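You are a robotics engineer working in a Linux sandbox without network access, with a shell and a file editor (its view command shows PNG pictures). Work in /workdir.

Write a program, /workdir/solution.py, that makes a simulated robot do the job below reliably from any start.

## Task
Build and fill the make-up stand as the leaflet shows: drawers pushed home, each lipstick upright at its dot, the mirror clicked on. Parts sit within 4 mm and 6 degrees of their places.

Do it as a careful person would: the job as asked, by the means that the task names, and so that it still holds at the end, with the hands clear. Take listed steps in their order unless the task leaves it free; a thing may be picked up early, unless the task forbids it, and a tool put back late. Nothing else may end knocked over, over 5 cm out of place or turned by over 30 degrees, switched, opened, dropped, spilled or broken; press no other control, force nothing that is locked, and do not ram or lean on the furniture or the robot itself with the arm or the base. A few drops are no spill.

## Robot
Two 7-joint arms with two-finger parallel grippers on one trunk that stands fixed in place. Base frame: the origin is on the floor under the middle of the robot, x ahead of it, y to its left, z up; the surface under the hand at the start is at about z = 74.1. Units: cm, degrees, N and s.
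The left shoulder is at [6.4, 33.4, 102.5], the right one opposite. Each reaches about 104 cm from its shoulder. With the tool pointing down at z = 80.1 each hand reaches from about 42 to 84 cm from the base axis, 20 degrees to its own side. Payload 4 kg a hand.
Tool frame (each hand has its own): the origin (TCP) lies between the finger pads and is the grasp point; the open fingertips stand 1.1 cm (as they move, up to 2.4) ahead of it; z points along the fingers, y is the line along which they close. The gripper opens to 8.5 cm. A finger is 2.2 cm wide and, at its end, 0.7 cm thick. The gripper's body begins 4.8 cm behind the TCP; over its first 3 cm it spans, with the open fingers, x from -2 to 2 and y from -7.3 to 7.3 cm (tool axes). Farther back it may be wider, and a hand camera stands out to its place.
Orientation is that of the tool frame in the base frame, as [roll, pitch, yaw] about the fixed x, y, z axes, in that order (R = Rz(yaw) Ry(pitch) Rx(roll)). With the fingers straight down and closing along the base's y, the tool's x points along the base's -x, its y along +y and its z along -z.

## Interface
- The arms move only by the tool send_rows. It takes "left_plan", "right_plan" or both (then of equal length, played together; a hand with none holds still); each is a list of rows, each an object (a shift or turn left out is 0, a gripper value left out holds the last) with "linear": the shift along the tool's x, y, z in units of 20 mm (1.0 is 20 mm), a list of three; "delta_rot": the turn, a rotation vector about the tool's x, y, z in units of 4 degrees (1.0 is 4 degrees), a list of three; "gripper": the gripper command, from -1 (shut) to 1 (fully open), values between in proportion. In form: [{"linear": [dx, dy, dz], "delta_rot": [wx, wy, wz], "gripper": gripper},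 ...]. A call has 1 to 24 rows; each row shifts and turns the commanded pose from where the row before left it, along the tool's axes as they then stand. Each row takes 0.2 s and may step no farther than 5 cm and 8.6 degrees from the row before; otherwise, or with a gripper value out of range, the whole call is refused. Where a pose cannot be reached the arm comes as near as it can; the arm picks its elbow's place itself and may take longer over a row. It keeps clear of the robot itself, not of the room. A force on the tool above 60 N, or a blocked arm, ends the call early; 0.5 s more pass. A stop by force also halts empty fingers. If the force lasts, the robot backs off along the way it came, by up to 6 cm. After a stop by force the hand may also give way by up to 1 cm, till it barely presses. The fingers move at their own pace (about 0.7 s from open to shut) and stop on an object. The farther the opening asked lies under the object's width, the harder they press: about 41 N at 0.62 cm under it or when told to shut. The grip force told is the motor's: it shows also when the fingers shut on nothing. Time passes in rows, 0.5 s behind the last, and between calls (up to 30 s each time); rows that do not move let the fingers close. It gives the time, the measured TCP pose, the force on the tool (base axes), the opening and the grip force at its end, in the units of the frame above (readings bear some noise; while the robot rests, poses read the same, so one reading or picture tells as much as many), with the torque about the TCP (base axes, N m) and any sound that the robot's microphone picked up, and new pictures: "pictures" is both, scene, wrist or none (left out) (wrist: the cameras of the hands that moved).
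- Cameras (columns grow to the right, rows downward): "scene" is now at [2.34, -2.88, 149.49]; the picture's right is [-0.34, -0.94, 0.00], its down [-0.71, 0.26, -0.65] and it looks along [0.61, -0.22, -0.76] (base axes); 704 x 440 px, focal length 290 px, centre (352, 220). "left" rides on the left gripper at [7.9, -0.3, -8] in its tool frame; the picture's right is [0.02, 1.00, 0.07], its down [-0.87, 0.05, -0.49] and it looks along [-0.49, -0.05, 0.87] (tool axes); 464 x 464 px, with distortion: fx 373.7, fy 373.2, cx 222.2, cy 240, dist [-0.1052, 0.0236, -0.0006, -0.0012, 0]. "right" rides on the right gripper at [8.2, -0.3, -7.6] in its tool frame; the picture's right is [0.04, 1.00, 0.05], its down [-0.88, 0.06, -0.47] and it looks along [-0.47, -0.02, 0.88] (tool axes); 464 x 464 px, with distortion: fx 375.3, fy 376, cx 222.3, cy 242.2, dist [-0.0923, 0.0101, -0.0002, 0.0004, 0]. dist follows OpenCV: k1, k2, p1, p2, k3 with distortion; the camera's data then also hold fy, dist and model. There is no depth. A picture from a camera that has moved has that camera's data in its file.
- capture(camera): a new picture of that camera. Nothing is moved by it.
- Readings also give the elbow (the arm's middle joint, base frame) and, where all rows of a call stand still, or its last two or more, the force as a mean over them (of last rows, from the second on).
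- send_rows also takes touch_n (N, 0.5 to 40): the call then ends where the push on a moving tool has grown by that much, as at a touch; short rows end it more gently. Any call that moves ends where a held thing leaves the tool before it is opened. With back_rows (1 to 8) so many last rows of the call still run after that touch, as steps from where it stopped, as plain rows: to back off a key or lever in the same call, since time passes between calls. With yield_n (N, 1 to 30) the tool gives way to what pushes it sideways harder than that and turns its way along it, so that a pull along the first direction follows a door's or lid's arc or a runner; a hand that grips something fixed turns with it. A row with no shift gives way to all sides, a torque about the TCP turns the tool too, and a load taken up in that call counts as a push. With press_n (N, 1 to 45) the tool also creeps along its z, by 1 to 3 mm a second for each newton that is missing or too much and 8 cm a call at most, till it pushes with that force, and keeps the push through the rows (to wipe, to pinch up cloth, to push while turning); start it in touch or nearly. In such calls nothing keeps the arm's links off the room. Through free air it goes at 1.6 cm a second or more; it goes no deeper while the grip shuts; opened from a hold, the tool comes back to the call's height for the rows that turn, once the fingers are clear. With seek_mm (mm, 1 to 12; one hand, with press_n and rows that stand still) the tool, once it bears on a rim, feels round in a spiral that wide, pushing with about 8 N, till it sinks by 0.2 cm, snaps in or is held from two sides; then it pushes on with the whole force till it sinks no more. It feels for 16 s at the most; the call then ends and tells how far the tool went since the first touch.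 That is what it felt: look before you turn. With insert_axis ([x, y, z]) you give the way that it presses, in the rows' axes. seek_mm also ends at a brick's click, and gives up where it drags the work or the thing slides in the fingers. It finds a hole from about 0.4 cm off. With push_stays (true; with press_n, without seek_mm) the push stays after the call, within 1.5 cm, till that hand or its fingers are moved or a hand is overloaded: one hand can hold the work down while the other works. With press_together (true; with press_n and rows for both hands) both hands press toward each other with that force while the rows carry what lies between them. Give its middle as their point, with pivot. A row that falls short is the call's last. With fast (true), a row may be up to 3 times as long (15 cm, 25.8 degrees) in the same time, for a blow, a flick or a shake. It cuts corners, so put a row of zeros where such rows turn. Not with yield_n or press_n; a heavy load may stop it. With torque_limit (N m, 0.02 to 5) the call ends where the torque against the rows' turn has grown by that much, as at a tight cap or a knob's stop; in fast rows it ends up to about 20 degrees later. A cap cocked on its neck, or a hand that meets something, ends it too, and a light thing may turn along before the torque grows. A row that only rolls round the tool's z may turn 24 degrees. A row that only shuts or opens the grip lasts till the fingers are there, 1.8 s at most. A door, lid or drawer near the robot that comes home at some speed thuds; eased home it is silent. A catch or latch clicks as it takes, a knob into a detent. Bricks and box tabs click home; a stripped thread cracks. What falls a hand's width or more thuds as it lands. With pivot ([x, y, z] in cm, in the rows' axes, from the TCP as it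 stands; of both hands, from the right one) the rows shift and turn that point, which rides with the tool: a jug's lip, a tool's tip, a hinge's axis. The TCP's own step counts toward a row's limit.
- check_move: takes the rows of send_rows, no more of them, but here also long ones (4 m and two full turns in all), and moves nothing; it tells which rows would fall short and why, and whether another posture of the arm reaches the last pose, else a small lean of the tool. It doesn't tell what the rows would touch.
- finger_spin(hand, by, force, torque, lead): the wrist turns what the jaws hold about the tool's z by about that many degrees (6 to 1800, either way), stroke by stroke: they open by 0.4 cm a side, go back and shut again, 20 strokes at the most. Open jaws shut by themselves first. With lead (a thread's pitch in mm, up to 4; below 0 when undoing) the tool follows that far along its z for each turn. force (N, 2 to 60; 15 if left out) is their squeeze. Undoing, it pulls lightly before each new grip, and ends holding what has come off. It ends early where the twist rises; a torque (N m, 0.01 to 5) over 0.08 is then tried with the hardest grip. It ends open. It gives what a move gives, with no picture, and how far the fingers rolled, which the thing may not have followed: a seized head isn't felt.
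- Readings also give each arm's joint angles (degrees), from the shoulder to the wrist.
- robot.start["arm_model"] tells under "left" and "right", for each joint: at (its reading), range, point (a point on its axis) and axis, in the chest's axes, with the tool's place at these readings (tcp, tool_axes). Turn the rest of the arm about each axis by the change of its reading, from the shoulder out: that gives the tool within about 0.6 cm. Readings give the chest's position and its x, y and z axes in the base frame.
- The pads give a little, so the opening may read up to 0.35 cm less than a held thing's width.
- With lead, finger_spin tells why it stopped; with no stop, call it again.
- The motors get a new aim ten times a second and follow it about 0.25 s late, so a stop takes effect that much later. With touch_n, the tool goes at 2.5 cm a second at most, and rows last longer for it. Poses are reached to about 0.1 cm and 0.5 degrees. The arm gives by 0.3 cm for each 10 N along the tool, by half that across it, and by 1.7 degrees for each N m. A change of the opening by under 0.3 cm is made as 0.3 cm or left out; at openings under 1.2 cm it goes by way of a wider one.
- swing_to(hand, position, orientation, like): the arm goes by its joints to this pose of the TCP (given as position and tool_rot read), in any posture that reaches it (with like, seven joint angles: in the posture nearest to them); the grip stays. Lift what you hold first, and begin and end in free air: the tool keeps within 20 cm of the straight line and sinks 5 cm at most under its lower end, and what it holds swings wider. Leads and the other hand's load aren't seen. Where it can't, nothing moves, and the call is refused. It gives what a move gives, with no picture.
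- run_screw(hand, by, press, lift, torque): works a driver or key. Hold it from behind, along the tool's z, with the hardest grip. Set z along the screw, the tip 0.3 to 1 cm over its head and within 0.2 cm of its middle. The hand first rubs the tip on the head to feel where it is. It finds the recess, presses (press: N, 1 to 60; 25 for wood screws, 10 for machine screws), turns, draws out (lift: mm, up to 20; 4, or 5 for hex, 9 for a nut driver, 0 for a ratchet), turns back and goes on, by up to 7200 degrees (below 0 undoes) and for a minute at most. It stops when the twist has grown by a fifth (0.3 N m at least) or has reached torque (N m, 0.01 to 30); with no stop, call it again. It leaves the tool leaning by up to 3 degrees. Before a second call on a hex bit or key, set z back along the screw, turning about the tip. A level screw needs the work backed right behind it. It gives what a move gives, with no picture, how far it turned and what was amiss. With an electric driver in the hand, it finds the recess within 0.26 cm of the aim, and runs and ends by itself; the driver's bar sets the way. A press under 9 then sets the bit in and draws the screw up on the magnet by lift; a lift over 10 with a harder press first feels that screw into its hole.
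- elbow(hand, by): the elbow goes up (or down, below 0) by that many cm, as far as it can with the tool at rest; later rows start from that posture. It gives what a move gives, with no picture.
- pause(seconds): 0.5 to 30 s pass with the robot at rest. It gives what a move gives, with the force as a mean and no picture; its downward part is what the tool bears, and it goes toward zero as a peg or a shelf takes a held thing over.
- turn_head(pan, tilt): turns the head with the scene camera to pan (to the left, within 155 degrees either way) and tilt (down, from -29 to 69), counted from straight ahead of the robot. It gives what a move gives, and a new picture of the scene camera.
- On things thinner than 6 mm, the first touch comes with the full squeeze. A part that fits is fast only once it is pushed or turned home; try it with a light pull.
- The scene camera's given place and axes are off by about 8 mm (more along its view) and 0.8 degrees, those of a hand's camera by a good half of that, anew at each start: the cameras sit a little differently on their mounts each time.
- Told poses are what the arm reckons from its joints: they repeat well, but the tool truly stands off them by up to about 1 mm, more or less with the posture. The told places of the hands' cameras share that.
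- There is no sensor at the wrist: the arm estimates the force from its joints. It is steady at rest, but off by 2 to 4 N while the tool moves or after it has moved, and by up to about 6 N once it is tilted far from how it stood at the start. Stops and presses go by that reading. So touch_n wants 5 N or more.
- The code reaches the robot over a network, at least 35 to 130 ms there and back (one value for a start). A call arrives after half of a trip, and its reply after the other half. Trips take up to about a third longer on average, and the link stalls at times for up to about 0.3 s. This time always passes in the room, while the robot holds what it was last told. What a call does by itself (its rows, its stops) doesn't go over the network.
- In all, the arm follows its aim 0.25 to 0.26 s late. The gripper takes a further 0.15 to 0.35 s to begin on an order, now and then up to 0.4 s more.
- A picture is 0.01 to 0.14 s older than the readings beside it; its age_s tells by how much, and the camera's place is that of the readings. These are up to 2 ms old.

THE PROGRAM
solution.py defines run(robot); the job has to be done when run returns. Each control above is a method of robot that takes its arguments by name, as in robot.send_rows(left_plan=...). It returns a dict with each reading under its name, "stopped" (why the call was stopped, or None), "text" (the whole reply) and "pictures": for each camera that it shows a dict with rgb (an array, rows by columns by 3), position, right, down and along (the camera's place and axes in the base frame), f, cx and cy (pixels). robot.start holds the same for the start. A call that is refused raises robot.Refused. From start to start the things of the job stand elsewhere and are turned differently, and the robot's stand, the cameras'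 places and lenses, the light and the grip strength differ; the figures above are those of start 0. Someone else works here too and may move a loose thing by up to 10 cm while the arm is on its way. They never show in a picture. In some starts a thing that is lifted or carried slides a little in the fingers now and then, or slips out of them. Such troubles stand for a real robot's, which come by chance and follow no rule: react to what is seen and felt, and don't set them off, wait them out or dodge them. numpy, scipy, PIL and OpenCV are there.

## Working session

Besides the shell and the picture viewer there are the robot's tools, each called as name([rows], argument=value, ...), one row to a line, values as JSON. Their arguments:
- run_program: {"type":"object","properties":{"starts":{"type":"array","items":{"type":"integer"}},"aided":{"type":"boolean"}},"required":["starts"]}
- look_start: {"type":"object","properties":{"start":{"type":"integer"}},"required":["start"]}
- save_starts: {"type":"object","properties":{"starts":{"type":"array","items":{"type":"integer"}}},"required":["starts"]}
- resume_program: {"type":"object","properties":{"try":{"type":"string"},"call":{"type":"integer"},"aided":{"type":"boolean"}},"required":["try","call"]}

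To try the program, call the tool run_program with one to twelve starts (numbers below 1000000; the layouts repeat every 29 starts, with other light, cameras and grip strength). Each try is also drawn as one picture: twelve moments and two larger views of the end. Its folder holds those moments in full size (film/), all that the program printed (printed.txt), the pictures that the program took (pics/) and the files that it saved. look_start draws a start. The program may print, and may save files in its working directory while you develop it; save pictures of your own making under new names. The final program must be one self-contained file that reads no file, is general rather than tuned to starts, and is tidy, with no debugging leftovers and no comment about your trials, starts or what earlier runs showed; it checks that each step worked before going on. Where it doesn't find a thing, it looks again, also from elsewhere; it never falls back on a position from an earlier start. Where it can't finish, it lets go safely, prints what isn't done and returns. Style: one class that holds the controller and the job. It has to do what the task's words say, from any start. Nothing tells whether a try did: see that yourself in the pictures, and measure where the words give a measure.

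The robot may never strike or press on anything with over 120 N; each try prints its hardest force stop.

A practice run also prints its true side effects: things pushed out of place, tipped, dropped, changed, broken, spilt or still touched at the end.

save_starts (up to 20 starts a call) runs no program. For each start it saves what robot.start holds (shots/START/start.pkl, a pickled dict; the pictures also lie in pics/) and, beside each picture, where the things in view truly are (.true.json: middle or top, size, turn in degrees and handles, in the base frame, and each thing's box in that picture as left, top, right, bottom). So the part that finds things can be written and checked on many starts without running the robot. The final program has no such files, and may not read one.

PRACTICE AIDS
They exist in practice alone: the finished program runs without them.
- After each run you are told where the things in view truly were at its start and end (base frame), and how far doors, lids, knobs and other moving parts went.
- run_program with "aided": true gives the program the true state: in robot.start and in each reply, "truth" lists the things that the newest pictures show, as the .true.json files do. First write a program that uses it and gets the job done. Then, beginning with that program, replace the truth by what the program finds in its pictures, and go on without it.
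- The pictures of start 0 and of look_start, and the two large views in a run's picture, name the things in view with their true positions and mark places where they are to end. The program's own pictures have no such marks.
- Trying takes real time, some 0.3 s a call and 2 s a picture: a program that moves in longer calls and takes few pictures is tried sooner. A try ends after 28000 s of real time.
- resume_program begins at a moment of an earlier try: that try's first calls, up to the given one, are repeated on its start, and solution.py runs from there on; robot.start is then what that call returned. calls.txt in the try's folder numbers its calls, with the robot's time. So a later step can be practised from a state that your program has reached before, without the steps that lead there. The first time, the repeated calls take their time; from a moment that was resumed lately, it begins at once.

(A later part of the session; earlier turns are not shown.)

```bash
cd /workdir && cat src/j_put.py
```

```text
    # ------------------------------------------------------------ taking and putting

    def approach(self, part, hold):
        """Brings a hand before a part and takes a close look; tells whether the part lies about as the hold supposes."""
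        def poise():
            self.set_opening(hand, hold.opening)
            self.travel(hand, goal @ shift(z=-STAND_OFF), [goal, shift(z=8) @ goal])
            return [self.picture(hand)]

        def from_all_sides():
            from_aside = self.look_round(apply(before, part.shape.centre), 25 + part.shape.radius, 3)
            return poise() + from_aside

        hand, before = hold.hand, part.pose
        goal, upward = self.where(part) @ hold.turned @ hold.grip.frame, abs(self.where(part)[2, :3])
        spread = np.r_[.25, .25, .25, 2, 2, 2] if part.hand else np.r_[.2 - .16 * upward, .3 + 2 * upward]
        views = poise()
        if part.name == 'post' and not part.hand and upward[2] > .9:  # from afar, it doesn't show how it is turned
            self.best_guess(views, part, [before @ turn(Z, wrapped(angle, 90)) for angle in range(0, 90, 9)], spread)
        elif part.shape.radius > 6 and not part.sunk and not excluding([part], self.loose()):  # shifted lengthwise, it looks alike
            guesses = [before] + [before @ pose(axis * way) for axis in np.eye(3)[upward < .1] for way in np.arange(-10.5, 11)]
            self.best_guess(views, part, guesses, spread)
            if apart(before, part.pose)[0] > .8:
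                views = from_all_sides()
                self.best_guess(views, part, guesses, spread)
        elif part.sunk and support(sightings(views, [part], self.things))[1] < 15:  # a brush's head may hide its handle
            views = from_all_sides()
        if self.measure(views, [part], [spread])[0] < SURE - .1 * (self.kinds[part.name].symmetry > 2):
            part.pose = before
            raise RuntimeError(f'the {part.name} is not where it was')
        distance, angle = apart(before, part.pose)
        return distance < .8 and angle < 8

    def grasp(self, part, hold):
        """Closes a hand on the part that it has approached."""
        hand, frame, width = hold.hand, hold.grip.frame, hold.grip.width
        part.pose = part.pose @ hold.turned
        goal = self.where(part) @ frame
        lead = self.steer(hand, goal @ shift(z=-4.2), 2 * Z, (hold.opening - width) / 7)
        if self.move(hand, goal @ lead, touch_n=9) and apart(self.tool(hand), goal)[0] > .5:
            self.move(hand, goal @ shift(z=-STAND_OFF))
            raise RuntimeError(f'the fingers met something on their way to the {part.name}')
        if width > 5:  # a lying panel offers only its edges, so the fingers feel their way down beside them
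            self.set_opening(hand, width + .5)
            self.move(hand, goal @ lead @ shift(z=.6), step=.08, touch_n=5)
        for opening in (width - 1, 0) if width > 5 else (0,):
            self.set_opening(hand, opening)
            if abs(self.opening(hand) + .1 - width) > .35 or self.opening(hand) < .06:
                self.let_go(hand, hold.opening)
                raise RuntimeError(f'the fingers did not close on the {part.name}')
        sliding = difference(frame, inverse(self.where(part)) @ self.tool(hand)) * [1, 0, 1, 0, 1, 0]
        part.pose, part.hand, part.grip = inverse(nudged(frame, sliding)), hand, hold.grip

    def lift(self, part):
        """Lifts a grasped part. So that nothing comes along, it is first righted if it leans in its seat, and in a holder it
        is twisted to and fro. At full stretch the arm may be too weak for it; then it is drawn nearer until it rises."""
        hand, start, foot = part.hand, self.aims[part.hand], pose(self.where(part)[:3, 3])
        if self.awaited(part) and apart(foot, seat_of(part.place))[0] < .7 and self.where(part)[2, 2] > .95:
            start = foot @ aligning(self.where(part)[:3, 2], Z) @ inverse(foot) @ start
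            self.move(hand, start, step=.1, touch_n=15)
        twists = [foot @ shift(z=rise) @ turn(Z, 4 * np.sin(21 * rise)) @ inverse(foot) @ start
                  for rise in np.arange(0, 1.15 * part.sunk + .01, .05)]
        top, nearer = shift(z=part.sunk + 3) @ start, pose(1.5 * unit((shoulder(hand) - start[:3, 3]) * [1, 1, 0]))
        self.play({hand: twists + straight([twists[-1], top], .5)}, touch_n=40)
        part.sunk = 0.
        for _ in range(8):
            if self.tool(hand)[2, 3] < top[2, 3] - .6 and self.room(hand, nearer @ top, self.obstacles()) > .5:
                top = nearer @ top
                self.move(hand, top, step=.5, touch_n=40)
        log_drop(self, part)  #D
        self.check_held(part)

    def fetch(self, plan):
        """Gets a part into the hand that is to put it down."""
        part, hand = plan.part, plan.take.hand
        if not part.hand:
            self.grasp(part, plan.take)
            self.lift(part)
        if part.hand != plan.put.hand:
            self.check_sag(part)
            self.travel(hand, plan.meeting.offered @ inverse(part.pose))
            self.check_held(part)
            self.measure_in_hand(self.both_views(hand, part), part)
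            self.approach(part, plan.meeting)
            self.grasp(part, plan.meeting)
            self.let_go(hand, plan.take.grip.width + 1.2)
            self.check_held(part)
        self.check_sag(part)
        if hand != part.hand:
            self.park(hand)

    def check_sag(self, part):
        if part.name == 'deck':
            self.measure_in_hand([self.picture(part.hand)], part)

    def measure_in_hand(self, views, part, measure=None):
        """Measures a held part, which may have slid down between the pads, and tells whether it was made out.
        If that is in doubt, it may have swung there, or have been moved before the fingers closed."""
        measure = measure or (lambda: self.measure(views, [part], [self.in_hand_spread(part)]))
        before, gripped, pivot = part.pose, inverse(part.grip.frame), pose(part.grip.point * self.scale)
        down = unit(self.tool(part.hand)[2, :3] * [-1, 0, -1])
        slid = [pose(way * down) @ gripped for way in np.arange(0, 4.1, .8)]
        swung = [before @ pivot @ turn(part.grip.closing, angle) @ inverse(pivot) for angle in range(-35, 36, 7)]
        moved = [pose(way * np.cross(down, Y)) @ gripped for way in np.arange(-8, 8.1, .8) if abs(way) < part.shape.high[:2].max()]
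        trials = [(SURE, before)]
        for guesses in (slid, swung + moved):
            if trials[-1][0] < SURE + .1:
                self.best_guess(views, part, [before] + guesses, self.in_hand_spread(part))
                trials.append((measure()[0], part.pose))
        share, part.pose = max(trials, key=first_of)
        return share > SURE

    def check_held(self, part):
        if self.opening(part.hand) < .06:
            raise RuntimeError(f'the {part.name} has slipped out of the fingers')

    def let_go(self, hand, opening):
        self.set_opening(hand, opening)
        for part in self.held(hand):
            part.pose, part.hand = self.where(part), None
        self.move(hand, self.aims[hand] @ shift(z=-STAND_OFF), step=1.2)

    def steer(self, hand, goal, tip, tolerance=.05):
        """Moves to a pose and takes out the arm's lag until a point on the tool is in place; returns the aim's lead."""
        start, lead = self.aims[hand], pose()
        for _ in range(4):
            if self.move(hand, goal @ lead, step=.7, touch_n=20):
                self.move(hand, start)
                raise RuntimeError(f'the {hand} hand met something')
            miss = difference(self.tool(hand), goal)
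            if norm((apply(goal, tip) - apply(self.tool(hand), tip)) * [1, 1, .5]) < tolerance and norm(miss[3:]) < 7 * tolerance:
                break
            lead = nudged(lead, .7 * miss)
        return lead

    def lower(self, part, end, depth, force=14):
        """Lowers a held part into a seat of that depth; returns how far it stops short."""
        hand, goal = part.hand, end @ inverse(part.pose)
        lead = self.steer(hand, shift(z=depth + .3) @ goal, part.pose[:3, 3])
        self.move(hand, shift(z=-.06) @ goal @ lead, step=.22, touch_n=force)
        return self.where(part)[2, 3] - end[2, 3]

    def in_hand_spread(self, part, doubt=1):
        """How far a part may have slid and turned between the pads."""
        closing = part.grip.closing
        return np.r_[.06 + .35 * doubt * (1 - closing), .6 + 3 * doubt * closing]

    def sight(self, part, doubt):
        """Measures a held part against the stand, and the mirror also against its post; tells whether it was made out."""
        self.check_held(part)
        items, spreads, views = [part], [self.in_hand_spread(part, doubt)], self.both_views(part.hand, part, (99, 99, 3.5))
        if part.name == 'mirror':
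            items, spreads = items + [part.place.host.part], spreads + [[.08, .08, .05, 1, 1, 1.5]]
        return self.measure_in_hand(views, part, lambda: self.measure_at_stand(views, items, spreads, doubt))

    def insert(self, part, put):
        """Lowers a held part into its seat in the stand. One that has swung in the fingers is righted and measured anew first."""
        def poise():
            goal = seat_of(part.place) @ put.turned @ inverse(part.pose)
            self.travel(hand, hover @ goal, [goal, goal @ shift(z=-STAND_OFF)])

        hand, depth = part.hand, self.kinds[part.name].depth * self.scale
        above = depth + HOVER + .09 * part.shape.high[:2].max()
        hover = pose(above * Z + .9 * (part.name == 'back panel') * self.base.pose[:3, 1])
        poise()
        for doubt in (1, 2, 3, 2, 1):
            before = part.pose
            if not self.sight(part, doubt):
                continue
            if apart(before, part.pose)[1] > 3.5:
                gap = self.clearance(part.shape, [self.where(part)], self.obstacles(), 1)
                log('SWUNG', part.name, difference(before, part.pose), gap)  #D
                poise()
                if gap < .3:
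                    raise RuntimeError(f'the {part.name} may have brushed the stand')
                continue
            end = seat_of(part.place) @ put.turned
            if self.lower(part, end, depth) > .3:
                self.play({hand: [self.aims[hand]] * 2}, press_n=12, seek_mm=4, insert_axis=(-self.aims[hand][2, :3]).tolist())
            self.check_held(part)
            short = self.where(part)[2, 3] - end[2, 3]
            log('short', part.name, short)  #D
            if short < .3 and (depth > TAB * self.scale or not self.sight(part, 1) or self.seated(part)):
                return
            self.move(hand, shift(z=above - short) @ self.aims[hand], step=.8)
            self.aims[hand] = self.tool(hand)
        raise RuntimeError(f'the {part.name} does not go in')

    def clicked(self):
        return 'snap' in self.heard or 'click' in self.heard

    def click_on(self, mirror):
        """Presses the held mirror straight down on its pin, harder and harder, until it is heard to click."""
        hand, start, pressed = mirror.hand, self.tool(mirror.hand), np.zeros(3)
        while not self.clicked() and self.state[hand + '_wrist_force'][2] < 45 and pressed[2] > -7:
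            step = (start - self.tool(hand))[:3, 3] * [1, 1, 0] - .35 * Z
            self.move(hand, pose(step) @ self.aims[hand], step=.2)
            pressed += step
        log('press', difference(seat_of(mirror.place), self.where(mirror)), self.state[hand + '_wrist_force'], self.heard)  #D
        sunk = start[2, 3] - self.tool(hand)[2, 3]
        self.move(hand, pose((3 * (not self.clicked()) - sunk) * Z - pressed) @ self.aims[hand], step=.4)
        if not self.clicked():
            raise RuntimeError('the mirror does not click')

    def slide_in(self, drawer, put):
        """Rests the rear of a held drawer on the base and leads it into its bay, one corner after the other, and on as far
        as the hand has room."""
        hand, last, rear = drawer.hand, RELEASES[put.place], shift(y=drawer.shape.high[1])

        def tool_at(out, aside=0., yaw=0., rise=0.):
            slant = rear @ turn(Z, yaw) @ turn(X, -.8) @ inverse(rear)
            return seat_of(drawer.place) @ shift(aside, -out * self.scale, rise) @ slant @ inverse(drawer.pose)

        self.travel(hand, tool_at(DRAWN_OUT, rise=.6), [tool_at(last)])
        for doubt, side in ((1, 1), (2, -1), (3, 1), (2, -1)):
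            if not self.sight(drawer, doubt):
                continue
            self.move(hand, tool_at(ON_LEDGE, rise=.5), step=.5, touch_n=7)
            lead = self.steer(hand, tool_at(ON_LEDGE), (drawer.pose @ rear)[:3, 3], .1)
            entry = (AT_MOUTH + .8, -.3, 5), (AT_MOUTH, -.3, 5), (AT_MOUTH, .3, 5), (AT_MOUTH - .5, .3, 0), (AT_MOUTH - 1, 0, 0)
            self.move(hand, *[tool_at(out, side * aside, side * yaw) @ lead for out, aside, yaw in entry], step=.25, touch_n=15)
            with contextlib.suppress(RuntimeError):
                if self.sight(drawer, 3) and self.misplacement(drawer)[1] > (.4 - AT_MOUTH) * self.scale:
                    self.move(hand, tool_at(last) @ lead, step=.5, touch_n=10)
                    log('slid', difference(seat_of(drawer.place), self.where(drawer)))  #D
                    if self.misplacement(drawer)[1] > -RELEASES[-1] - .7:
                        return
            log('CAUGHT', difference(seat_of(drawer.place), self.where(drawer)))  #D
            self.move(hand, tool_at(ON_LEDGE) @ lead, tool_at(DRAWN_OUT, rise=.6), step=.5, touch_n=15)
        raise RuntimeError('the drawer does not go in')

    def plan_push(self, drawer):
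        """The hand and the pose of its shut fingers, in the drawer's frame, with which to push on the knob."""
        points, options = self.obstacles([drawer]), []
        ends = np.array([seat_of(drawer.place), drawer.pose @ shift(y=-1.5), drawer.pose @ shift(0, -1.5, 4)])
        for push in self.pushes:
            free = self.clearance(hand_shape(0.), ends @ push.frame, points, 1.5)
            options += [(2 * self.strain(hand, ends @ push.frame).max() + push.cost + 2.5 / free, hand, push.frame)
                        for hand in SIDES if free > .25]
        cost, hand, frame = min(options, key=first_of, default=(np.inf, None, None))
        if cost == np.inf:
            raise RuntimeError('no hand reaches the knob')
        return hand, frame

    def push_home(self, drawer):
        """Pushes on a drawer's knob with shut fingers until the drawer meets the back panel."""
        def poise(*later):
            self.set_opening(hand, 0)
            self.travel(hand, drawer.pose @ shift(0, -1.5, 4) @ frame, later)

        hand, frame = self.plan_push(drawer)
        poise(seat_of(drawer.place) @ frame)
        self.look_over(drawer, hand)
        poise()
        if not self.move(hand, drawer.pose @ shift(y=-1.2) @ frame, touch_n=9):
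            home = seat_of(drawer.place)
            self.move(hand, home @ shift(y=.12) @ frame, step=.35, touch_n=7)
            drawer.pose = home @ shift(y=min(difference(home, self.tool(hand) @ inverse(frame))[1], 0))
            self.move(hand, drawer.pose @ shift(y=-1.5) @ frame, step=.7)
        self.move(hand, shift(z=6) @ self.aims[hand])
        self.look_over(drawer, hand)
        if not self.seated(drawer):
            raise RuntimeError('the drawer is not home')

    def look_over(self, part, hand):
        """Measures a part that has been let go in the stand."""
        views = self.both_views(hand, part, (99, -5 if part.name == 'drawer' else 99, 99))
        if self.measure_at_stand(views, [part], [IN_STAND])[0] < SURE:
            raise RuntimeError(f'the {part.name} is not in its place')
        log('PLACED', part.name, self.misplacement(part))  #D

    def misplacement(self, part):
        """The step from where a part's middle belongs to where it is."""
        seat, middle = seat_of(part.place), pose(part.shape.centre)
        nearest = min(self.where(part) @ self.kinds[part.name].turns, key=lambda frame: apart(frame, seat)[1])
        return self.spread(part, difference(seat @ middle, nearest @ middle))

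    def seated(self, part):
        step = self.misplacement(part)
        return norm(np.r_[step[:2], max(step[2], 0)]) < .36 and step[2] > -.6 and norm(step[3:]) < 5
```

```bash
cd /workdir && cat src/m_job.py
```

```text
    # ------------------------------------------------------------ the job

    def loose(self, name=None):
        return [item for item in excluding(self.things, self.stand) if name in (None, item.name) and not item.hand]

    def lay_out_places(self):
        """The places of all parts, each with its step in the leaflet and its pose on the part that carries it."""
        def add(step, name, host, *seat):
            seat = pose(np.array(seat) * self.scale)
            self.places.append(Record(step=step, name=name, host=host, seat=seat, on_base=host.on_base @ seat, part=None))
            return self.places[-1]

        base = Record(part=self.base, on_base=pose())
        for x in SLOTS:
            add(2, 'upright', base, x, SLOT_Y, BASE_TOP - TAB)
        add(3, 'back panel', base, 0, GROOVE_Y, BASE_TOP - TAB)
        deck = add(4, 'deck', base, 0, SLOT_Y, BASE_TOP + STOREY)
        for x in BAYS:
            add(5, 'drawer', base, x, DRAWER_Y, BASE_TOP)
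        for shade, x in zip(SHADES, HOLES):
            add(6, shade + ' lipstick', deck, x, HOLE_Y, HOLE_FLOOR)
        for name, xs in CUPS.items():
            for x in xs:
                add(7, name, deck, x, CUP_Y, DECK_TOP)
        add(9, 'mirror', add(8, 'post', deck, 0, CUP_Y, DECK_TOP), 0, 0, POST_TOP)

    def open_places(self):
        return [place for place in self.places if not place.part]

    def plan_delivery(self, places, parts):
        """The cheapest plan to fill one of the places with one of the parts, or None."""
        best = None
        for planner, place, part in itertools.product((self.plan_carry, self.plan_handover), places, parts):
            limit = best.cost if best else np.inf
            if part.name != place.name or planner == self.plan_handover and limit < HANDOVER + 8:
                continue
            seat, points = seat_of(place), self.obstacles(self.stand + [part])
            ends, way_in, extra = [seat], [shift(z=rise) @ seat for rise in (.1, 2, 4)], lambda hold: 0.
            if place.name == 'drawer':
                ends = [seat @ shift(y=-out * self.scale) for out in RELEASES]
                way_in = [seat @ shift(0, y - DRAWN_OUT * self.scale, z) for y, z in ((0, .15), (3, .15), (12, .15), (0, 4))]

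                def extra(hold):
                    cost = 2 * hold.place + self.strain(hold.hand, (way_in[0] @ hold.grip.frame)[None])[0]
                    return cost + self.fit_hand(part, way_in[0], hold.grip, points)[0] if cost < np.inf else cost

            plan = self.clearance(part.shape, way_in, points, 1) > .5 and planner(part, ends, extra, limit)
            if plan:
                best, part.place = plan, place
        return best

    def plan_step(self):
        """A plan to fill one of the places that come next in the leaflet, or else to make room for that.
        What has fallen on the stand goes first."""
        step = min(place.step for place in self.open_places())
        places = [place for place in self.open_places() if place.step == step]
        floor_plan = [(item, points) for item, points in self.floor_plan() if item]
        strays = self.in_the_way(floor_plan, [self.base.pose], FOOTPRINT, .1)
        plan = self.plan_delivery(places, strays) or self.plan_delivery(places, self.loose())
        if plan:
            log_plan(plan, plan.part, 'CHOSEN')  #D
            return plan
        wanted = KDTree(np.vstack([points for item, points in floor_plan if item.name == places[0].name]))
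        in_front = self.in_the_way(floor_plan, [self.base.pose] * (places[0].name == 'drawer'), FORECOURT, 1.)
        gaps = [(item, wanted.query(points)[0].min()) for item, points in floor_plan if self.movable(item)]
        blockers = (list(filter(self.movable, strays + in_front)) or [item for item, gap in gaps if 0 < gap < 4]
                    or [item for item in self.loose(places[0].name) if not item.stays] or [item for item, gap in gaps if gap == 0])
        if not blockers:
            raise RuntimeError(f'no hand can bring the {places[0].name} to its place')
        return self.plan_aside(min(blockers, key=lambda item: item.shape.radius - self.fallen(item)))

    def read_dots(self):
        """Gives each hole in the holder to the lipstick whose colour its dot has."""
        deck, places = self.landmark(), [place for place in self.places if place.name.endswith('lipstick')]
        dots = np.array([(x, DOT_Y, HOLDER_TOP) for x in HOLES]) * self.scale
        middles, spreads = np.array([COLOURS[shade] for shade in SHADES]).transpose(1, 0, 2)
        views = self.look_round(apply(deck.pose, dots.mean(0)), 30, 2)
        self.measure_at_stand(views, [], [])
        misfit = np.zeros((len(dots), len(SHADES)))
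        for view in views:
            points = apply(deck.pose, dots)
            found = sample(tones(view), project(view, camera_of(view), points))
            misfit += visible(view, points, self.things)[:, None] * norm((found[:, None] - middles) / spreads, axis=2)
        if not misfit.all():
            raise RuntimeError('the dots are not all in sight')
        for place, shade in zip(places, linear_sum_assignment(misfit)[1]):
            place.name = SHADES[shade] + ' lipstick'
        log('DOTS', [place.name[:4] for place in places], np.diag(misfit), (misfit + 99 * np.eye(6)).min(1))  #D
        self.dots_read = True

    def carry_out(self, plan):
        part, hand = plan.part, plan.put.hand
        self.fetch(plan)
        if not part.place:
            return self.set_down(part, plan.put)
        misheld = apart(inverse(part.pose), part.grip.frame)[0] > 2
        if part.name != 'drawer' and (misheld or plan.failures):
            put = self.best_hold(part, self.present_holds(part, [seat_of(part.place)]), self.obstacles())
            if misheld and not put:
                return self.lay_down(part)
            plan.put = put or plan.put
        self.heard = ''
        (self.slide_in if part.name == 'drawer' else self.insert)(part, plan.put)
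        if part.name == 'mirror':
            self.click_on(part)
        self.let_go(hand, plan.put.opening)
        if part.name != 'drawer':
            self.look_over(part, hand)
            if not self.seated(part):
                raise RuntimeError(f'the {part.name} does not sit right')
        return self.put_in(part)

    def put_in(self, part):
        self.stand.append(part)
        part.place.part = part

    def open_drawers(self):
        return [part for part in self.stand if part.name == 'drawer' and not self.seated(part)]

    def advance(self):
        """Does the next piece of the work."""
        if not any(map(self.held, SIDES)):
            self.plan = None
            if self.open_drawers():
                return self.push_home(self.open_drawers()[0])
            if self.landmark() is not self.base and not self.dots_read:
                return self.read_dots()
            self.way = (self.way or self.plan_stand()) if self.stand[-1].name == 'upright' else None
            rest = (self.way or [])[1:]
            blockers = list(filter(self.movable, self.in_the_way(self.floor_plan(), rest, FOOTPRINT, 1.3)))
            hold = rest and not blockers and self.plan_drag()
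            if hold:
                return self.drag(hold)
            self.plan = self.plan_aside(blockers[0]) if blockers else self.plan_step()
            if not self.approach(self.plan.part, self.plan.take):
                return None
        return self.carry_out(self.plan)

    # ------------------------------------------------------------ mishaps

    def still_there(self, item, views):
        """Whether a thing is about where it was, if need be by a closer look; brings its pose up to date."""
        before, upward = item.pose, abs(item.pose[2, :3])
        spread = self.spread(item, np.r_[.25 - .15 * upward, 1 + upward])
        result = fit(item, views, spread, self.things)
        log('still', item.name, result.support, result.amount, difference(before, item.pose))  #D
        if result.support > SURE + .1 and result.amount > 15:
            return True
        item.pose = before
        views = self.look_round(apply(before, item.shape.centre), 22 + item.shape.radius, 2)
        if self.measure(views, [item], [spread])[0] > SURE:
            return True
        item.pose = before
        return support(sightings(views, [item], self.things))[1] < 15

    def take_out(self, item):
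        """Notes that a thing has no place in the stand."""
        self.stand = excluding(self.stand, [item])
        for place in self.places:
            place.part = None if place.part is item else place.part

    def lose(self, item):
        item.pose, item.hand = self.where(item), None
        self.take_out(item)
        self.things = excluding(self.things, [item])
        self.lost.append(item)

    def inspect_stand(self, views):
        """Checks that the stand is where it was, and that each part on top or in front sits in its place."""
        landmark = self.landmark()
        before, parts = landmark.pose, list(itertools.takewhile(lambda part: part is not landmark, self.stand[::-1]))
        close = self.look_round(before[:3, 3] + 3 * Z, 36, 4)
        views += close
        after = landmark.pose if self.still_there(landmark, close) else None
        if after is None:
            known, self.things = self.things, excluding(self.things, self.stand)
            try:
                after = self.find(landmark.name, views, before[:3, 3], [(shift(z=before[2, 3] - self.height), 0.)], .28).pose
            finally:
                self.things = known
        landmark.pose = before
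        self.shift_stand(after @ inverse(before))
        self.measure_at_stand(close, [], [])
        covered = any(deck.pose[2, 3] > self.height + STOREY for deck in self.loose('deck'))
        for part in () if covered else parts:
            if not self.still_there(part, close):
                self.lose(part)
            elif not self.seated(part) and part.name not in ('drawer', 'mirror'):
                log('UNSEATED', part.name, self.misplacement(part))  #D
                self.take_out(part)

    def find_again(self, item, views):
        """Finds a thing that has gone from where it was, be it standing, leaning, lying or fallen into its seat."""
        kind, near = self.kinds[item.name], np.r_[apply(item.pose, item.shape.centre)[:2], self.height + 2]
        close = self.look_round(near, 32, 3)
        views += close
        if self.awaited(item) and apart(item.pose, seat_of(item.place))[0] < 13:
            outs = range(13 if item.name == 'drawer' else 1)
            self.best_guess(close, item, [seat_of(item.place) @ shift(y=-out) for out in outs], 2 * IN_STAND)
            if self.measure(close, [item], [IN_STAND])[0] > SURE + .05:
                return self.things.append(item)
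        stances = [(kind.stance, kind.sunk)] + [(resting(kind.shape, fall), 0.) for fall in kind.falls]
        perches = [(shift(z=z * self.scale) @ stance, 0.) for stance, _ in stances[1:] for z in LEDGES
                   if abs(stance[2, :2]).max() > .99 or z in LEDGES[1:3]]
        found = self.find(item.name, views, near, stances, perches=perches, height_doubt=.4, tilt_doubt=6)
        found.pose[2, 3] += max(self.height - apply(found.pose, kind.shape.corners)[..., 2].min(), 0)
        if item.name in PANELS and apply(found.pose, kind.shape.corners)[..., 2].max() < self.height + 1.8:
            self.flatten(found, views)
        log('REFOUND', found.name, found.pose)  #D
        log_fit(self, 'refound', views[-3:], [found])  #D

    def flatten(self, panel, views):
        """Takes a lying panel for flat on the table unless the views speak against that; its two faces are easily mixed up."""
        axes = panel.pose[:3, :3]
        level = resting(panel.shape, aligning(axes @ np.round(axes[2]), Z) @ pose(axes=axes))
        flat, upward = shift(*apply(panel.pose, panel.shape.centre)[:2], self.height) @ level, abs(level[2, :3])
        self.best_guess(views, panel, [flat, panel.pose], np.r_[.3 - .28 * upward, .1 + 2 * upward])

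    def fallen(self, item):
        return item.pose[2, 2] < .95 or item.pose[2, 3] > self.height + 1.3

    def awaited(self, item):
        """Whether the place that a thing was last meant for is ready and free."""
        return item.place and item.place.host.part and not item.place.part

    def take_stock(self):
        """Looks at the whole table again after a mishap, and finds what has fallen or has been moved."""
        for item in self.held('left') + self.held('right'):
            self.play({item.hand: [self.aims[item.hand]] * 5}, 0)
            if self.opening(item.hand) < .06:
                self.lose(item)
            elif item.name != 'drawer' and self.room(item.hand, self.aims[item.hand], self.obstacles()) < .2:  # still in a seat
                self.move(item.hand, shift(z=4) @ self.aims[item.hand], step=.4, touch_n=20)
        for item in self.loose():
            push = item.stays and self.fallen(item) and self.plan_nudge(item)
            if push:
                item.stays = False
                self.nudge(item, *push)
        self.park_both()
        views = self.sweep()
        self.inspect_stand(views)
        for item in self.loose():
            if item.name != 'leaflet' and not self.still_there(item, views):
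                self.lose(item)
        while self.lost:
            self.find_again(self.lost[0], views)
            self.lost.pop(0)
        for item in filter(self.awaited, self.loose()):
            in_bay = item.name == 'drawer' and (abs(self.misplacement(item)) < [1, 12.5, 1, 12, 5, 8]).all()
            if in_bay or self.seated(item) and (item.name != 'mirror' or self.clicked()):
                self.put_in(item)
        if self.way and len(self.way) > 1:
            self.way = None
        for item in self.held('left') + self.held('right'):
            if self.plan.failures > 2 or item.place and item.place.step > self.open_places()[0].step:
                self.lay_down(item)

    def lay_down(self, item):
        """Puts a held thing on a free spot of the table: standing, or else lying, or else tilted as it is."""
        for fall in self.rests(item) + [inverse(levelled(self.where(item), 0)) @ self.where(item)]:
            spots, costs = self.free_spots(item, fall)
            put = self.best_hold(item, self.present_holds(item, spots), self.obstacles(), 70, lambda hold: costs[hold.place])
            if put:
                return self.set_down(item, put)
        raise RuntimeError(f'the {item.name} cannot be put down')

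    def put_anywhere(self, item):
        """Takes a held thing over the table and lets it go where it first bears on something."""
        hand, inland = item.hand, self.margins > min(item.shape.radius, self.margins.max() - 1)
        ways = GRID_ORIGIN + CELL * np.argwhere(inland) - self.where(item)[:2, 3]
        self.travel(hand, shift(*min(ways, key=norm)) @ self.aims[hand])
        self.move(hand, shift(z=self.height + 3 - self.aims[hand][2, 3]) @ self.aims[hand], step=.5, touch_n=7)
        self.let_go(hand, self.opening(hand) + 2)

    def withdraw(self):
        """Puts down what the hands hold, and takes the arms out of the way."""
        for put_down in (self.lay_down, self.put_anywhere):
            for item in self.held('left') + self.held('right'):
                with contextlib.suppress(*self.troubles):
                    put_down(item)
            with contextlib.suppress(*self.troubles):
                self.park_both()

    def work(self):
        """Goes on with the job from wherever it stands."""
        if not self.stand:
            self.survey()
            self.size_grips()
            self.stand = [self.base]
            self.lay_out_places()
        for _ in range(3 * len(self.places)):
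            if self.open_places() or self.open_drawers():
                log_point(self, len(self.stand))  #D
                self.advance()
        log_point(self, 'end')  #D
        self.plan = None
        self.inspect_stand([])
        log('FINAL', *[w for part in self.stand[1:] for w in (part.name[:4], round(norm(self.misplacement(part)[:3]), 2), round(norm(self.misplacement(part)[3:])))])  #D
        if self.open_places() or self.open_drawers():
            raise RuntimeError('a part is not in its place')

    def run(self):
        checked, mishaps = False, []  # for each mishap, how many parts were in place
        while not checked and mishaps.count(len(self.stand)) < ATTEMPTS and len(mishaps) < 5 * ATTEMPTS:
            try:
                if mishaps and self.stand:
                    self.take_stock()
                self.work()
                checked = True
            except self.troubles as trouble:
                print(f'Mishap: {trouble}.')
                log('MISHAP', trouble, '>'.join(f.name for f in traceback.extract_tb(trouble.__traceback__)[1:])); log_point(self, 'mishap')  #D
                mishaps.append(len(self.stand))
                if self.plan:
                    self.plan.take.grip.cost += 4
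                    self.plan.failures += 1
        self.withdraw()
        undone = [item.name for item in self.open_drawers() + self.open_places()] if self.stand else ['the whole stand']
        undone = undone[:1] + [f'{len(undone) - 1} more'] * (len(undone) > 1)  #D
        print('The stand is built and filled.' if checked else f'Not done: {", ".join(undone) or "the last check"}.')
```

```bash
cd /workdir && cat src/f_move.py src/h_hold.py src/i_plan.py
```

```text
# ---------------------------------------------------------------- the controller and the job

ATTEMPTS = 7  # at each step
WIDE_OPEN = 8.5
TALLEST = 13.  # of the parts
STAND_OFF = 7.  # from how far back the hand closes in on a part
HOVER = 3.5  # how high above its seat a part is measured; it may hang lower in the fingers than is known
IN_STAND = np.array([.15, .15, .15, 2, 2, 2])  # how far a pose may be off: three shifts and three turns
ARM_ERROR = np.array([.06, .06, .06, .1, .1, .1])
HANDOVER = 22.  # what passing a part from hand to hand costs, against strained joints and tight gaps
DRAWN_OUT, ON_LEDGE, AT_MOUTH = 14.4, 13.2, 12.1  # how far from home a drawer is clear of the base, the deck and the uprights
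NUDGE = 6.  # how far a thing is pushed that cannot be gripped where it lies
RELEASES = (3., 5.)  # how far from home a drawer may be let go
LEDGES = (.5, 1.4, 3., 5.45, 7.3, 8.1, 10.1)  # the heights of the things on which a part may come to lie
FOUND = .43  # edge support times colour match from which a thing counts as seen
SURE = .5  # edge support from which a measurement counts
GAZES = np.array([turn(Z, bearing) @ turn(X, -90 - dip) @ turn(Z, roll)  # ways for a camera to face
                  for bearing in range(0, 360, 20) for dip in (25, 40, 57, 75) for roll in range(0, 360, 30)])


class StandBuilder:
    def __init__(self, robot):
        self.robot, self.state = robot, robot.start
        self.troubles = RuntimeError, LookupError, ValueError, robot.Refused
        self.aims = {hand: self.tool(hand) for hand in SIDES}
        self.mounts = {hand: Record(pose=pose(), told=inverse(self.tool(hand)) @ told_camera(robot.start['pictures'][hand]))
                       for hand in SIDES}
        self.parks = {hand: shift(44, 44 * side, 108) @ FINGERS_DOWN for hand, side in SIDES.items()}
        self.kinds = all_kinds()
        self.scale, self.height = 1., 74.  # of the kit and of the table; both are measured in the survey
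        self.things = []  # all that has been found
        self.stand = []  # the parts that sit in their places
        self.holders = np.zeros((0, 3))  # points on the dark rack, block and plate that the parts come in
        self.places = []
        self.pushes = []  # the poses of the shut fingers on a drawer's knob
        self.table = self.margins = None  # maps of the table top, and of how far each cell lies within its usable part
        self.bounds = np.zeros((1, 3))  # the edges of the area that the robot and the job take up
        self.awkward = []  # hands, each with a pose that it could not get to
        self.lost = []  # things that have to be found again
        self.heard, self.dots_read = '', False
        self.base = self.way = self.plan = None

    # ------------------------------------------------------------ moving

    def tool(self, hand):
        axes = Rotation.from_euler('xyz', self.state[hand + '_tool_rot'], degrees=True).as_matrix()
        return pose(self.state[hand + '_position'], axes)

    def opening(self, hand):
        return self.state[hand + '_opening']

    def joints(self, hand):
        return np.array(self.state[hand + '_joint angles'])

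    def held(self, hand):
        return [item for item in self.things if item.hand == hand]

    def where(self, item):
        return self.tool(item.hand) @ item.pose if item.hand else item.pose

    def play(self, paths, opening=None, **options):
        """Leads hands through lists of poses; tells whether they were stopped as the options ask."""
        count, plans = max(map(len, paths.values())), {}
        grip = {} if opening is None else {'gripper': float(np.clip(2 * opening / WIDE_OPEN - 1, -1, 1))}
        for hand, path in paths.items():
            path = [self.aims[hand]] + path + path[-1:] * (count - len(path))
            plans[hand + '_plan'], self.aims[hand] = rows_through(path, **grip), path[-1]
        for first in range(0, count, 24):
            self.state = self.robot.send_rows(**{key: rows[first:first + 24] for key, rows in plans.items()}, **options)
            self.heard += str(self.state.get('heard', ''))
            if self.state['stopped'] or any(apart(path[:first + 24][-1], self.tool(hand))[0] > 4 for hand, path in paths.items()):
                break
        log_play(self, paths, opening, options)  #D
        for hand in paths:
            distance, angle = apart(self.aims[hand], self.tool(hand))
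            if self.state['stopped'] or 'press_n' in options or distance > .6 or angle > 2.5:
                self.aims[hand] = self.tool(hand)
        if self.state['stopped'] and (not options or 'left the tool' in self.state['stopped']):
            raise RuntimeError(self.state['stopped'].split(';')[0])
        return bool(self.state['stopped'])

    def move(self, hand, *stops, step=2., **options):
        """Short straight moves that end at rest."""
        return self.play({hand: straight([self.aims[hand], *stops], step) + [stops[-1]]}, **options)

    def set_opening(self, hand, opening):
        self.play({hand: [self.aims[hand]] * 2}, opening)

    def obstacles(self, without=()):
        """Points on all that stands on the table; a panel in the rack leans aside for a finger, so it counts as thinner."""
        clouds = [self.holders]
        for item in excluding(self.things, without):
            give = .33 * (item.name in PANELS) * len(excluding([item], self.stand))
            clouds += [] if item.hand else [apply(item.pose, item.shape.skin - item.shape.normals * [give, give, 0])]
        return np.vstack(clouds)

    def hand_points(self, hand):
        """Points on a hand and on what it holds."""
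        return np.vstack([apply(self.tool(hand), hand_shape(round(self.opening(hand), 1), True).skin)]
                         + [apply(self.where(item), item.shape.skin) for item in self.held(hand)])

    def clearance(self, body, frames, points, enough):
        """The least distance of a shape, at any of the poses, from the points and from the table.
        Until all parts are found, they may stand anywhere on it."""
        centres = np.array([apply(frame, body.centre) for frame in frames])
        reach, floor = body.radius + enough, self.height + TALLEST * (not self.stand)
        points = points[((points > centres.min(0) - reach) & (points < centres.max(0) + reach)).all(1)]
        return min(min(gap_to(body, frame, points, enough), apply(frame, body.corners)[..., 2].min() - floor) for frame in frames)

    def room(self, hand, tool, points, enough=3.):
        """The clearance of a hand as it is now, with what it holds, at a tool pose."""
        load = [(hand_shape(round(self.opening(hand), 1)), tool)] + [(item.shape, tool @ item.pose) for item in self.held(hand)]
        return min(self.clearance(body, [frame], points, enough) for body, frame in load)

    def arm_gap(self, hand, tools):
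        """How near an arm and its load come to the other arm and its load, or to crossing it, at any of the tool poses."""
        def balls(side, poses):
            loads = [np.c_[apply(tool @ item.pose, spread_out(item.shape.corners.reshape(-1, 3), 10)), np.ones(10)]
                     for item in self.held(side) for tool in poses]
            return np.vstack([arm_balls(side, poses)] + loads)

        other = self.tool(OTHER[hand])
        return min(ball_gap(balls(hand, tools), balls(OTHER[hand], [other])), *SIDES[hand] * (wrists(tools) - wrists(other))[:, 1])

    def overreach(self, tools):
        """How far each tool pose takes hand or wrist out to where there may be a wall or, low down, somebody's things."""
        points = np.array([np.asarray(tools)[:, :3, 3], wrists(tools)])
        beyond = (points[..., :2] @ self.bounds[:, :2].T + self.bounds[:, 2]).max(2)
        return (beyond - np.interp(points[..., 2] - self.height, (22, 30), (3, 10))).max(0, initial=0)

    def strain(self, hand, tools, spare=2.):
        """A cost for each tool pose: for joints near their limits, a spinning wrist, overreach and a wrist that comes near
        the other shoulder; infinite out of reach."""
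        margin = ease(hand, tools)
        spin = abs(posture(hand, tools)[:, 6] - self.joints(hand)[6])
        costs = .02 * np.maximum(28 - margin, 0) ** 2 + .02 * spin + .25 * self.overreach(tools) ** 2
        costs += 3 * np.maximum(23 - norm(wrists(tools) - shoulder(OTHER[hand]), axis=1), 0)
        costs += sum(40 * np.exp(-norm((tools - tool) * [2, 2, 2, .1], axis=(1, 2)) ** 2) for side, tool in self.awkward if side == hand)
        return np.where((margin > spare) & (wrists(tools)[:, 0] > 18), costs, np.inf)

    def plan_travel(self, hand, goal, shunning, feasible=lambda path: True):
        """The lowest feasible way to a pose that keeps clear of everything on the table and, if shunning, of the other arm."""
        start, points, best = self.aims[hand], self.obstacles(), (48 if goal is self.parks[hand] else 30, None)
        if shunning:
            points = np.vstack([points, self.hand_points(OTHER[hand])])
        rooms = np.array([self.room(hand, end, points) for end in (start, goal)])
        climbs = (0, .5, 1) if self.held(hand) else (1, .5, 0)  # the share of the height that is gained at once
        for back, rise, lean, climb in itertools.product((0, 9), (0, 3, 6, 10, 15, 21, 28), (0, 25), climbs):
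            first, last = (drawn_in(hand, end @ shift(z=-back)) if back else end for end in (start, goal))
            level = min(max(first[2, 3], last[2, 3]) + rise, self.height + 38)
            stops = [shift(z=share * max(level - end[2, 3], 0)) @ end for end, share in ((first, climb), (last, 1))]
            stops = [drawn_in(hand, pose(stop[:3, 3], (turn(Y, -lean) @ stop)[:3, :3])) for stop in stops]
            path = route(hand, self.joints(hand), [start, first, stops[0]], [stops[1], last, goal]) + [goal]
            fault = drawbacks = max(-ease(hand, path).min(), 0) + max(self.overreach(path).max() - self.overreach([start, goal]).max(), 0)
            if shunning:
                fault = drawbacks = drawbacks + max(min(self.arm_gap(hand, [start, goal]), 0) - self.arm_gap(hand, path), 0)
            for tool in straight([start] + path, 2.3):
                if fault < best[0]:
                    ways = norm(tool[:3, 3] - [start[:3, 3], goal[:3, 3]], axis=1)
                    wanted, sag = min(2.5, *(rooms - .4 + .1 * ways)), min(1.5, *.15 * ways) * len(self.held(hand))
                    fault = max(fault, drawbacks + 20 * (wanted - self.room(hand, shift(z=-sag) @ tool, points)))
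            if fault < best[0] and feasible(path):
                best = fault, path
            if best[0] <= 2 + back:
                break
        log('travel fault', hand, best[0], *(['ease', ease(hand, best[1]).min(), posture(hand, best[1])[ease(hand, best[1]).argmin()].round(), ease(hand, best[1]).argmin(), len(best[1]), 'over', self.overreach(best[1]).max()] if best[1] else []), start, goal) if best[0] > 2 else None  #D
        if not best[1] or rooms[1] < .1:
            raise RuntimeError(f'there is no free way for the {hand} arm')
        return best[1]

    def cross(self, hand, goal, later, yielding):
        """Takes a hand to a pose stretch by stretch, with the elbow kept up, as the plan supposes."""
        def feasible(poses):
            rows = rows_through([self.aims[hand]] + poses[::-1 - len(poses) // 24][::-1])
            return 'fall short' not in self.robot.check_move(**{hand + '_plan': rows})['text']

        shunning, flipped = yielding or self.held(OTHER[hand]), self.joints(hand)[5] < 0
        path = self.plan_travel(hand, goal, shunning)
        if not shunning and self.arm_gap(hand, path + list(later)) < 5:
            self.park(OTHER[hand])
        if not feasible(path):
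            log('TANGLED', hand, self.joints(hand), goal)  #D
            if not shunning:
                self.park(OTHER[hand])
            path = self.plan_travel(hand, goal, shunning, feasible)
        for stretch in np.array_split(np.array(path), 1 + len(path) // 12):
            laboured = self.held(hand) and norm((stretch[:, :3, 3] - shoulder(hand))[:, :2], axis=1).max() > 80
            self.move(hand, *stretch, step=1. if laboured else 4.7)
            distance, angle = apart(self.tool(hand), stretch[-1])
            if not flipped and abs(posture(hand, stretch)[-1] - self.joints(hand))[3:].max() > 30:
                log('ELBOW', hand, self.joints(hand).round(), posture(hand, stretch)[-1].round())  #D
                self.state = self.robot.elbow(hand=hand, by=20)
            if distance > .8 or angle > 2.5 or self.joints(hand)[5] < 0 and not flipped:
                log('ASTRAY', hand, distance, angle, self.joints(hand).round(), goal)  #D
                raise RuntimeError(f'the {hand} arm did not follow its way')
        if distance > .25:
            self.aims[hand] = self.tool(hand)

    def travel(self, hand, goal, later=(), yielding=False):
        """Moves through free air; unless this arm is yielding, the other makes way for it and for the poses that come later."""
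        if self.joints(hand)[5] < 0:  # a flipped wrist is bent back high above the table
            log('UNFLIP', hand, self.joints(hand).round())  #D
            self.cross(hand, tool_in_posture(hand, np.r_[0, 10, 0, 110, self.joints(hand)[4:] * [1, 0, 1] - 30 * Y]), (), yielding)
            self.play({hand: swept(hand, self.joints(hand), np.r_[self.joints(hand)[:5], 35, self.joints(hand)[6]])})
        self.awkward.append((hand, goal))  # until the hand is there
        self.cross(hand, goal, later, yielding)
        self.awkward.pop()

    def park(self, hand):
        """Takes an arm out of the way, and unwinds its shoulder if that has turned round."""
        if apart(self.tool(hand), self.parks[hand])[0] > 2:
            self.travel(hand, self.parks[hand], yielding=True)
        if abs(self.joints(hand)[0]) > 100:
            log('UNWIND', hand, self.joints(hand))  #D
            with contextlib.suppress(self.robot.Refused):
                self.state = self.robot.swing_to(hand=hand, position=self.state[hand + '_position'],
                                                 orientation=self.state[hand + '_tool_rot'],
                                                 like=posture(hand, [self.tool(hand)])[0].tolist())
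                self.aims[hand] = self.tool(hand)
            log('UNWOUND', hand, self.joints(hand), self.tool(hand), self.state['text'][:300])  #D

    def park_both(self):
        hands = sorted(SIDES, key=lambda side: len(self.held(side)))
        with contextlib.suppress(RuntimeError):  # the other arm may have to go first
            self.park(hands[0])
        for hand in hands[::-1]:
            self.park(hand)

    # ------------------------------------------------------------ measuring

    def measure(self, views, items, spreads, riders=()):
        """Fits things to close views, as the first view's arm reckons, and returns the support of each.
        The riders are fixed to the last thing, and help to place it if it is the base."""
        carrier = items[-1]
        seats = [inverse(carrier.pose) @ rider.pose for rider in riders]

        def edges_of(item):
            for rider, seat in zip(riders, seats):
                rider.pose = carrier.pose @ seat
            helpers = sightings(views, riders if item is self.base else (), self.things)
            return sightings(views, [item], self.things) + [riding(seen, item) for seen in helpers]

        free = [(item, self.spread(item, spread), item.pose) for item, spread in zip(items, spreads)]
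        for item, spread, _ in free:
            search(edges_of(item), item, spread, lambda seen: leverage(seen, placed(seen.subject, seen.view)))
        errors = [(view.error, ARM_ERROR, pose()) for view in views[1:]]
        for tolerances in ((3, 2, 1.5), (1.2, 1, .8, .8)):
            adjust(sum(map(edges_of, items), []), free + errors, tolerances)
        shares = [support(edges_of(item))[0] for item in items]
        log('measure', *[w for (i, _, p), s in zip(free, shares) for w in (i.name, s, difference(p, i.pose))], *[difference(pose(), v.error.pose) for v in views[1:]])  #D
        log_fit(self, items[0].name.split()[0], views, items)  #D
        return shares

    def best_guess(self, views, item, guesses, spread):
        """Puts a thing at the guess that the views bear out best. The first has the benefit of the doubt, and a held thing
        cannot gain by slipping out of sight."""
        trials, others, expected = [], excluding(self.things, [item]), 1.
        for guess in guesses:
            item.pose = guess
            if not trials or not self.overlaps(item, others):
                result = fit(item, views, self.spread(item, spread), others)
                expected += result.amount * bool(item.hand and not trials)
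                weight = result.amount / (result.amount + 8) * min(result.amount / expected, 1) ** .5
                trials.append((result.support * weight + .04 * (not trials), item.pose))
        item.pose = max(trials, key=first_of)[1]

    def landmark(self):
        """The part by which the whole stand is placed: the deck once it is on, else the base."""
        return [part for part in self.stand if part.name in ('base', 'deck')][-1]

    def measure_at_stand(self, views, items, spreads, doubt=1):
        """Measures things together with the stand, and returns the support of each."""
        landmark, before = self.landmark(), [part.pose for part in self.stand + items]
        riders, spread = excluding(self.stand, items + [landmark]), [.2 * doubt, .2 * doubt, .05, .1, .1, .8 * doubt]
        *shares, share = self.measure(views, items + [landmark], spreads + [spread], riders)
        if share < SURE - .05:
            for part, frame in zip(self.stand + items, before):
                part.pose = frame
            raise RuntimeError('the stand is not where it was')
        for panel in riders if landmark is self.base and self.plan and not self.plan.failures else ():
            result = fit(Record(**vars(panel)), views, [.05, .05, .05, 1, 1, .5], excluding(self.things, [panel]))
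            if result.support < .33 and result.amount > 20:
                raise RuntimeError(f'the {panel.name} may have left its slot')
        return shares

    def shift_stand(self, change):
        for part in self.stand:
            part.pose = change @ part.pose

    def both_views(self, hand, part, up_to=(99, 99, 99)):
        """A picture of a part, up to these limits, by the hand that works on it, and one from the side by the other hand."""
        tool = self.tool(hand)
        points = apply(self.where(part), spread_out(part.shape.skin[(part.shape.skin < up_to).all(1)], 60))
        own_ray = unit(points.mean(0) - (tool @ self.mounts[hand].told)[:3, 3])
        across = (self.where(part) if part.name == 'drawer' else tool)[:3, 1]

        def dislike(rays):
            return 14 * (1 - abs(rays @ across)) + 20 * (rays @ own_ray) ** 2

        views = [self.picture(hand)] + self.look_at(points, 20 + part.shape.radius, dislike, [OTHER[hand]])
        if not self.held(hand) and support(sightings(views, [part], self.things))[1] < 4 * part.shape.radius:
            log('SECOND LOOK', support(sightings(views, [part], self.things))[1])  #D
            views += self.look_at(points, 20 + part.shape.radius, lambda rays: 0, [hand])
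        return views

    # ------------------------------------------------------------ planning grips

    def size_grips(self):
        """Gives each grip its tool pose in the part's frame, and keeps those in which only the pads touch the part."""
        for kind in self.kinds.values():
            sized = []
            for grip in kind.grips:
                width = grip.width * self.scale
                frame = pose(grip.point * self.scale) @ grip.axes @ shift(z=grip.reach - fingertip(width))
                points = apply(inverse(frame), kind.shape.skin)
                beyond = (abs(points[:, 1]) > width / 2 + .06) | (points[:, 2] < -4.2)
                if gap_to(hand_shape(round(width, 1)), pose(), points[beyond], 1) > .25:
                    sized.append(Record(**{**vars(grip), 'width': width, 'frame': frame}))
            kind.grips = sized
        for grip in PUSHES:
            frame = pose(grip.point * self.scale) @ grip.axes @ shift(z=1 - fingertip(0))
            for _ in range(6):
                frame = shift(y=gap_to(hand_shape(0.), frame, self.kinds['drawer'].shape.skin, 9)) @ frame
            self.pushes.append(Record(frame=frame, cost=grip.cost + .002 * grip.lean ** 2))

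    def hold_costs(self, hand, tools):
        tilts = np.degrees(np.arccos(np.clip(-tools[:, 2, 2], -1, 1)))
        near = (tilts < 72) & (norm(wrists(tools) - shoulder(hand), axis=1) < UPPER_ARM + FOREARM)
        costs = np.full(len(tools), np.inf)
        if near.any():
            costs[near] = self.strain(hand, tools[near]) + .002 * tilts[near] ** 2
        return costs

    def holds(self, part, hand, places, grip):
        """The ways for a hand to reach a part with one grip at any of the places, the cheapest first."""
        turns = self.kinds[part.name].turns
        poses = (np.array(places)[:, None] @ turns).reshape(-1, 4, 4)
        costs = self.hold_costs(hand, poses @ grip.frame) + grip.cost / 2
        return [Record(hand=hand, grip=grip, pose=poses[i], place=i // len(turns), turned=turns[i % len(turns)], cost=costs[i])
                for i in np.argsort(costs) if costs[i] < np.inf]

    def present_holds(self, part, places):
        """The ways to bring a held part to any of the places, as it now lies in the fingers."""
        return self.holds(part, part.hand, places, Record(**{**vars(part.grip), 'frame': inverse(part.pose)}))

    def fit_hand(self, part, frame, grip, points, rises=(0, 2.5, 5)):
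        """What it costs to have the hand on a part at a pose, and the opening to come and go with."""
        tool = frame @ grip.frame
        shut = self.clearance(hand_shape(round(grip.width, 1)), [shift(z=rise) @ tool for rise in rises], points, 1.5)
        best = -1., None
        for play in (1.2, .7, .35, .27, .17) if shut > .08 else ():
            opening = round(min(grip.width + 2 * play, WIDE_OPEN), 1)
            body, way_in = hand_shape(opening), [tool @ shift(z=-back) for back in (0, 1.5, 3.5, STAND_OFF)]
            around = self.clearance(body, way_in, points, 1.5)
            own = max(self.clearance(body, way_in, apply(frame, part.shape.skin), play), .1 * bool(part.hand))
            best = max(best, (min(around, shut, 1.3 * own), opening))
            if around > play:
                break
        return (2.5 / best[0] - 1.6 if best[0] > .08 else np.inf), best[1]

    def best_hold(self, part, holds, points, limit=np.inf, extra=lambda hold: 0.):
        """The cheapest of the holds for which there is room, if it costs less than the limit."""
        best = None
        for hold in holds:
            if hold.cost >= limit:
                break
            hold.cost += extra(hold)
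            if hold.cost < limit:
                squeeze, hold.opening = self.fit_hand(part, hold.pose, hold.grip, points)
                hold.cost += squeeze
            if hold.cost < limit:
                best, limit = hold, hold.cost
        return best

    def plan_carry(self, part, places, extra=lambda hold: 0., limit=np.inf):
        """The best way for one hand to take a part to one of the places, or None; extra adds to the cost of the last hold."""
        points, best = self.obstacles([part]), None
        pairs = [(self.holds(part, hand, [part.pose], grip), self.holds(part, hand, places, grip))
                 for hand in SIDES for grip in self.kinds[part.name].grips]
        for takes, puts in sorted(filter(all, pairs), key=lambda pair: pair[0][0].cost + pair[1][0].cost):
            take = self.best_hold(part, takes, points, limit - puts[0].cost)
            put = take and self.best_hold(part, puts, points, limit - take.cost, extra)
            if put:
                limit = take.cost + put.cost
                best = Record(part=part, take=take, put=put, meeting=None, cost=limit, failures=0)
        log_plan(best, part)  #D
        return best

    def plan_handover(self, part, places, extra=lambda hold: 0., limit=np.inf):
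        """The best way to take a part with one hand and put it in one of the places with the other, or None."""
        kind, points, best = self.kinds[part.name], self.obstacles([part]), None
        takes, puts = ([hold for hand in SIDES for grip in kind.grips
                        for hold in [self.best_hold(part, self.holds(part, hand, poses, grip), points, limit - HANDOVER, more)]
                        if hold] for poses, more in (([part.pose], lambda hold: 0.), (places, extra)))
        pairs = [(take, put) for take in takes for put in puts if take.hand != put.hand]
        for take, put in sorted(pairs, key=lambda pair: pair[0].cost + pair[1].cost):
            cost = take.cost + put.cost + HANDOVER
            for turned in kind.turns[::max(kind.symmetry // 4, 1)] if cost + 6 < limit else ():
                meeting = self.plan_meeting(part, take, put, turned, points)
                if meeting and cost + meeting.cost < limit:
                    limit = cost + meeting.cost
                    best = Record(part=part, take=take, put=put, meeting=meeting, cost=limit, failures=0)
        log_plan(best, part)  #D
        return best

    def plan_meeting(self, part, take, put, turned, points):
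        """Where in the air two hands can both hold a part, as the hold of the second; None if they are in each other's way."""
        frames = {take.hand: take.grip.frame, put.hand: turned @ put.grip.frame}
        left, right = (apply(frames[hand], [(0, 0, 1), (0, 0, -6), (0, 0, -16)]) for hand in SIDES)
        if (norm(left - right, axis=1) < [2.4, 5.5, 11.5]).any():
            return None
        giver = np.vstack([apply(frames[take.hand], hand_shape(round(take.grip.width + play, 1), True).skin) for play in (0, 1.2)])
        opening = round(min(put.grip.width + 1.4, WIDE_OPEN), 1)
        gap = min(gap_to(hand_shape(opening), frames[put.hand] @ shift(z=-back), giver, 2.5) for back in (0, 3, STAND_OFF))
        if gap < .8:
            return None
        level = aligning(left[2] - right[2], Y)
        ahead = apply(level, (left + right)[0] - (left + right)[2])
        level = turn(Y, heading([-ahead[2], ahead[0]])) @ level @ pose(-(left + right)[0] / 2)
        choices = np.array(list(itertools.product((56, 48, 64), (0, -14, 14), (20, 28, 36), (0, -25, 25), (0, -25, -50), (0, -30, 30))))
        poses = np.array([shift(x, y, self.height + z) @ turn(Z, yaw) @ turn(Y, pitch) @ turn(X, roll)
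                          for x, y, z, roll, pitch, yaw in choices]) @ level
        costs = sum(self.strain(hand, poses @ frames[hand], 12) for hand in SIDES) + abs(choices - choices[0]) @ [0, .1, .3, .03, .03, .03]
        for index in np.argsort(costs)[:np.isfinite(costs).sum()]:
            bodies = [(part.shape, poses[index])] + [(hand_shape(WIDE_OPEN), poses[index] @ frames[hand]) for hand in SIDES]
            if all(self.clearance(body, [frame], points, 4) > 3.9 for body, frame in bodies):
                return Record(hand=put.hand, grip=put.grip, offered=poses[index], turned=turned, opening=opening,
                              cost=costs[index] / 2 + 8 / gap - 3.2)
        return None
```

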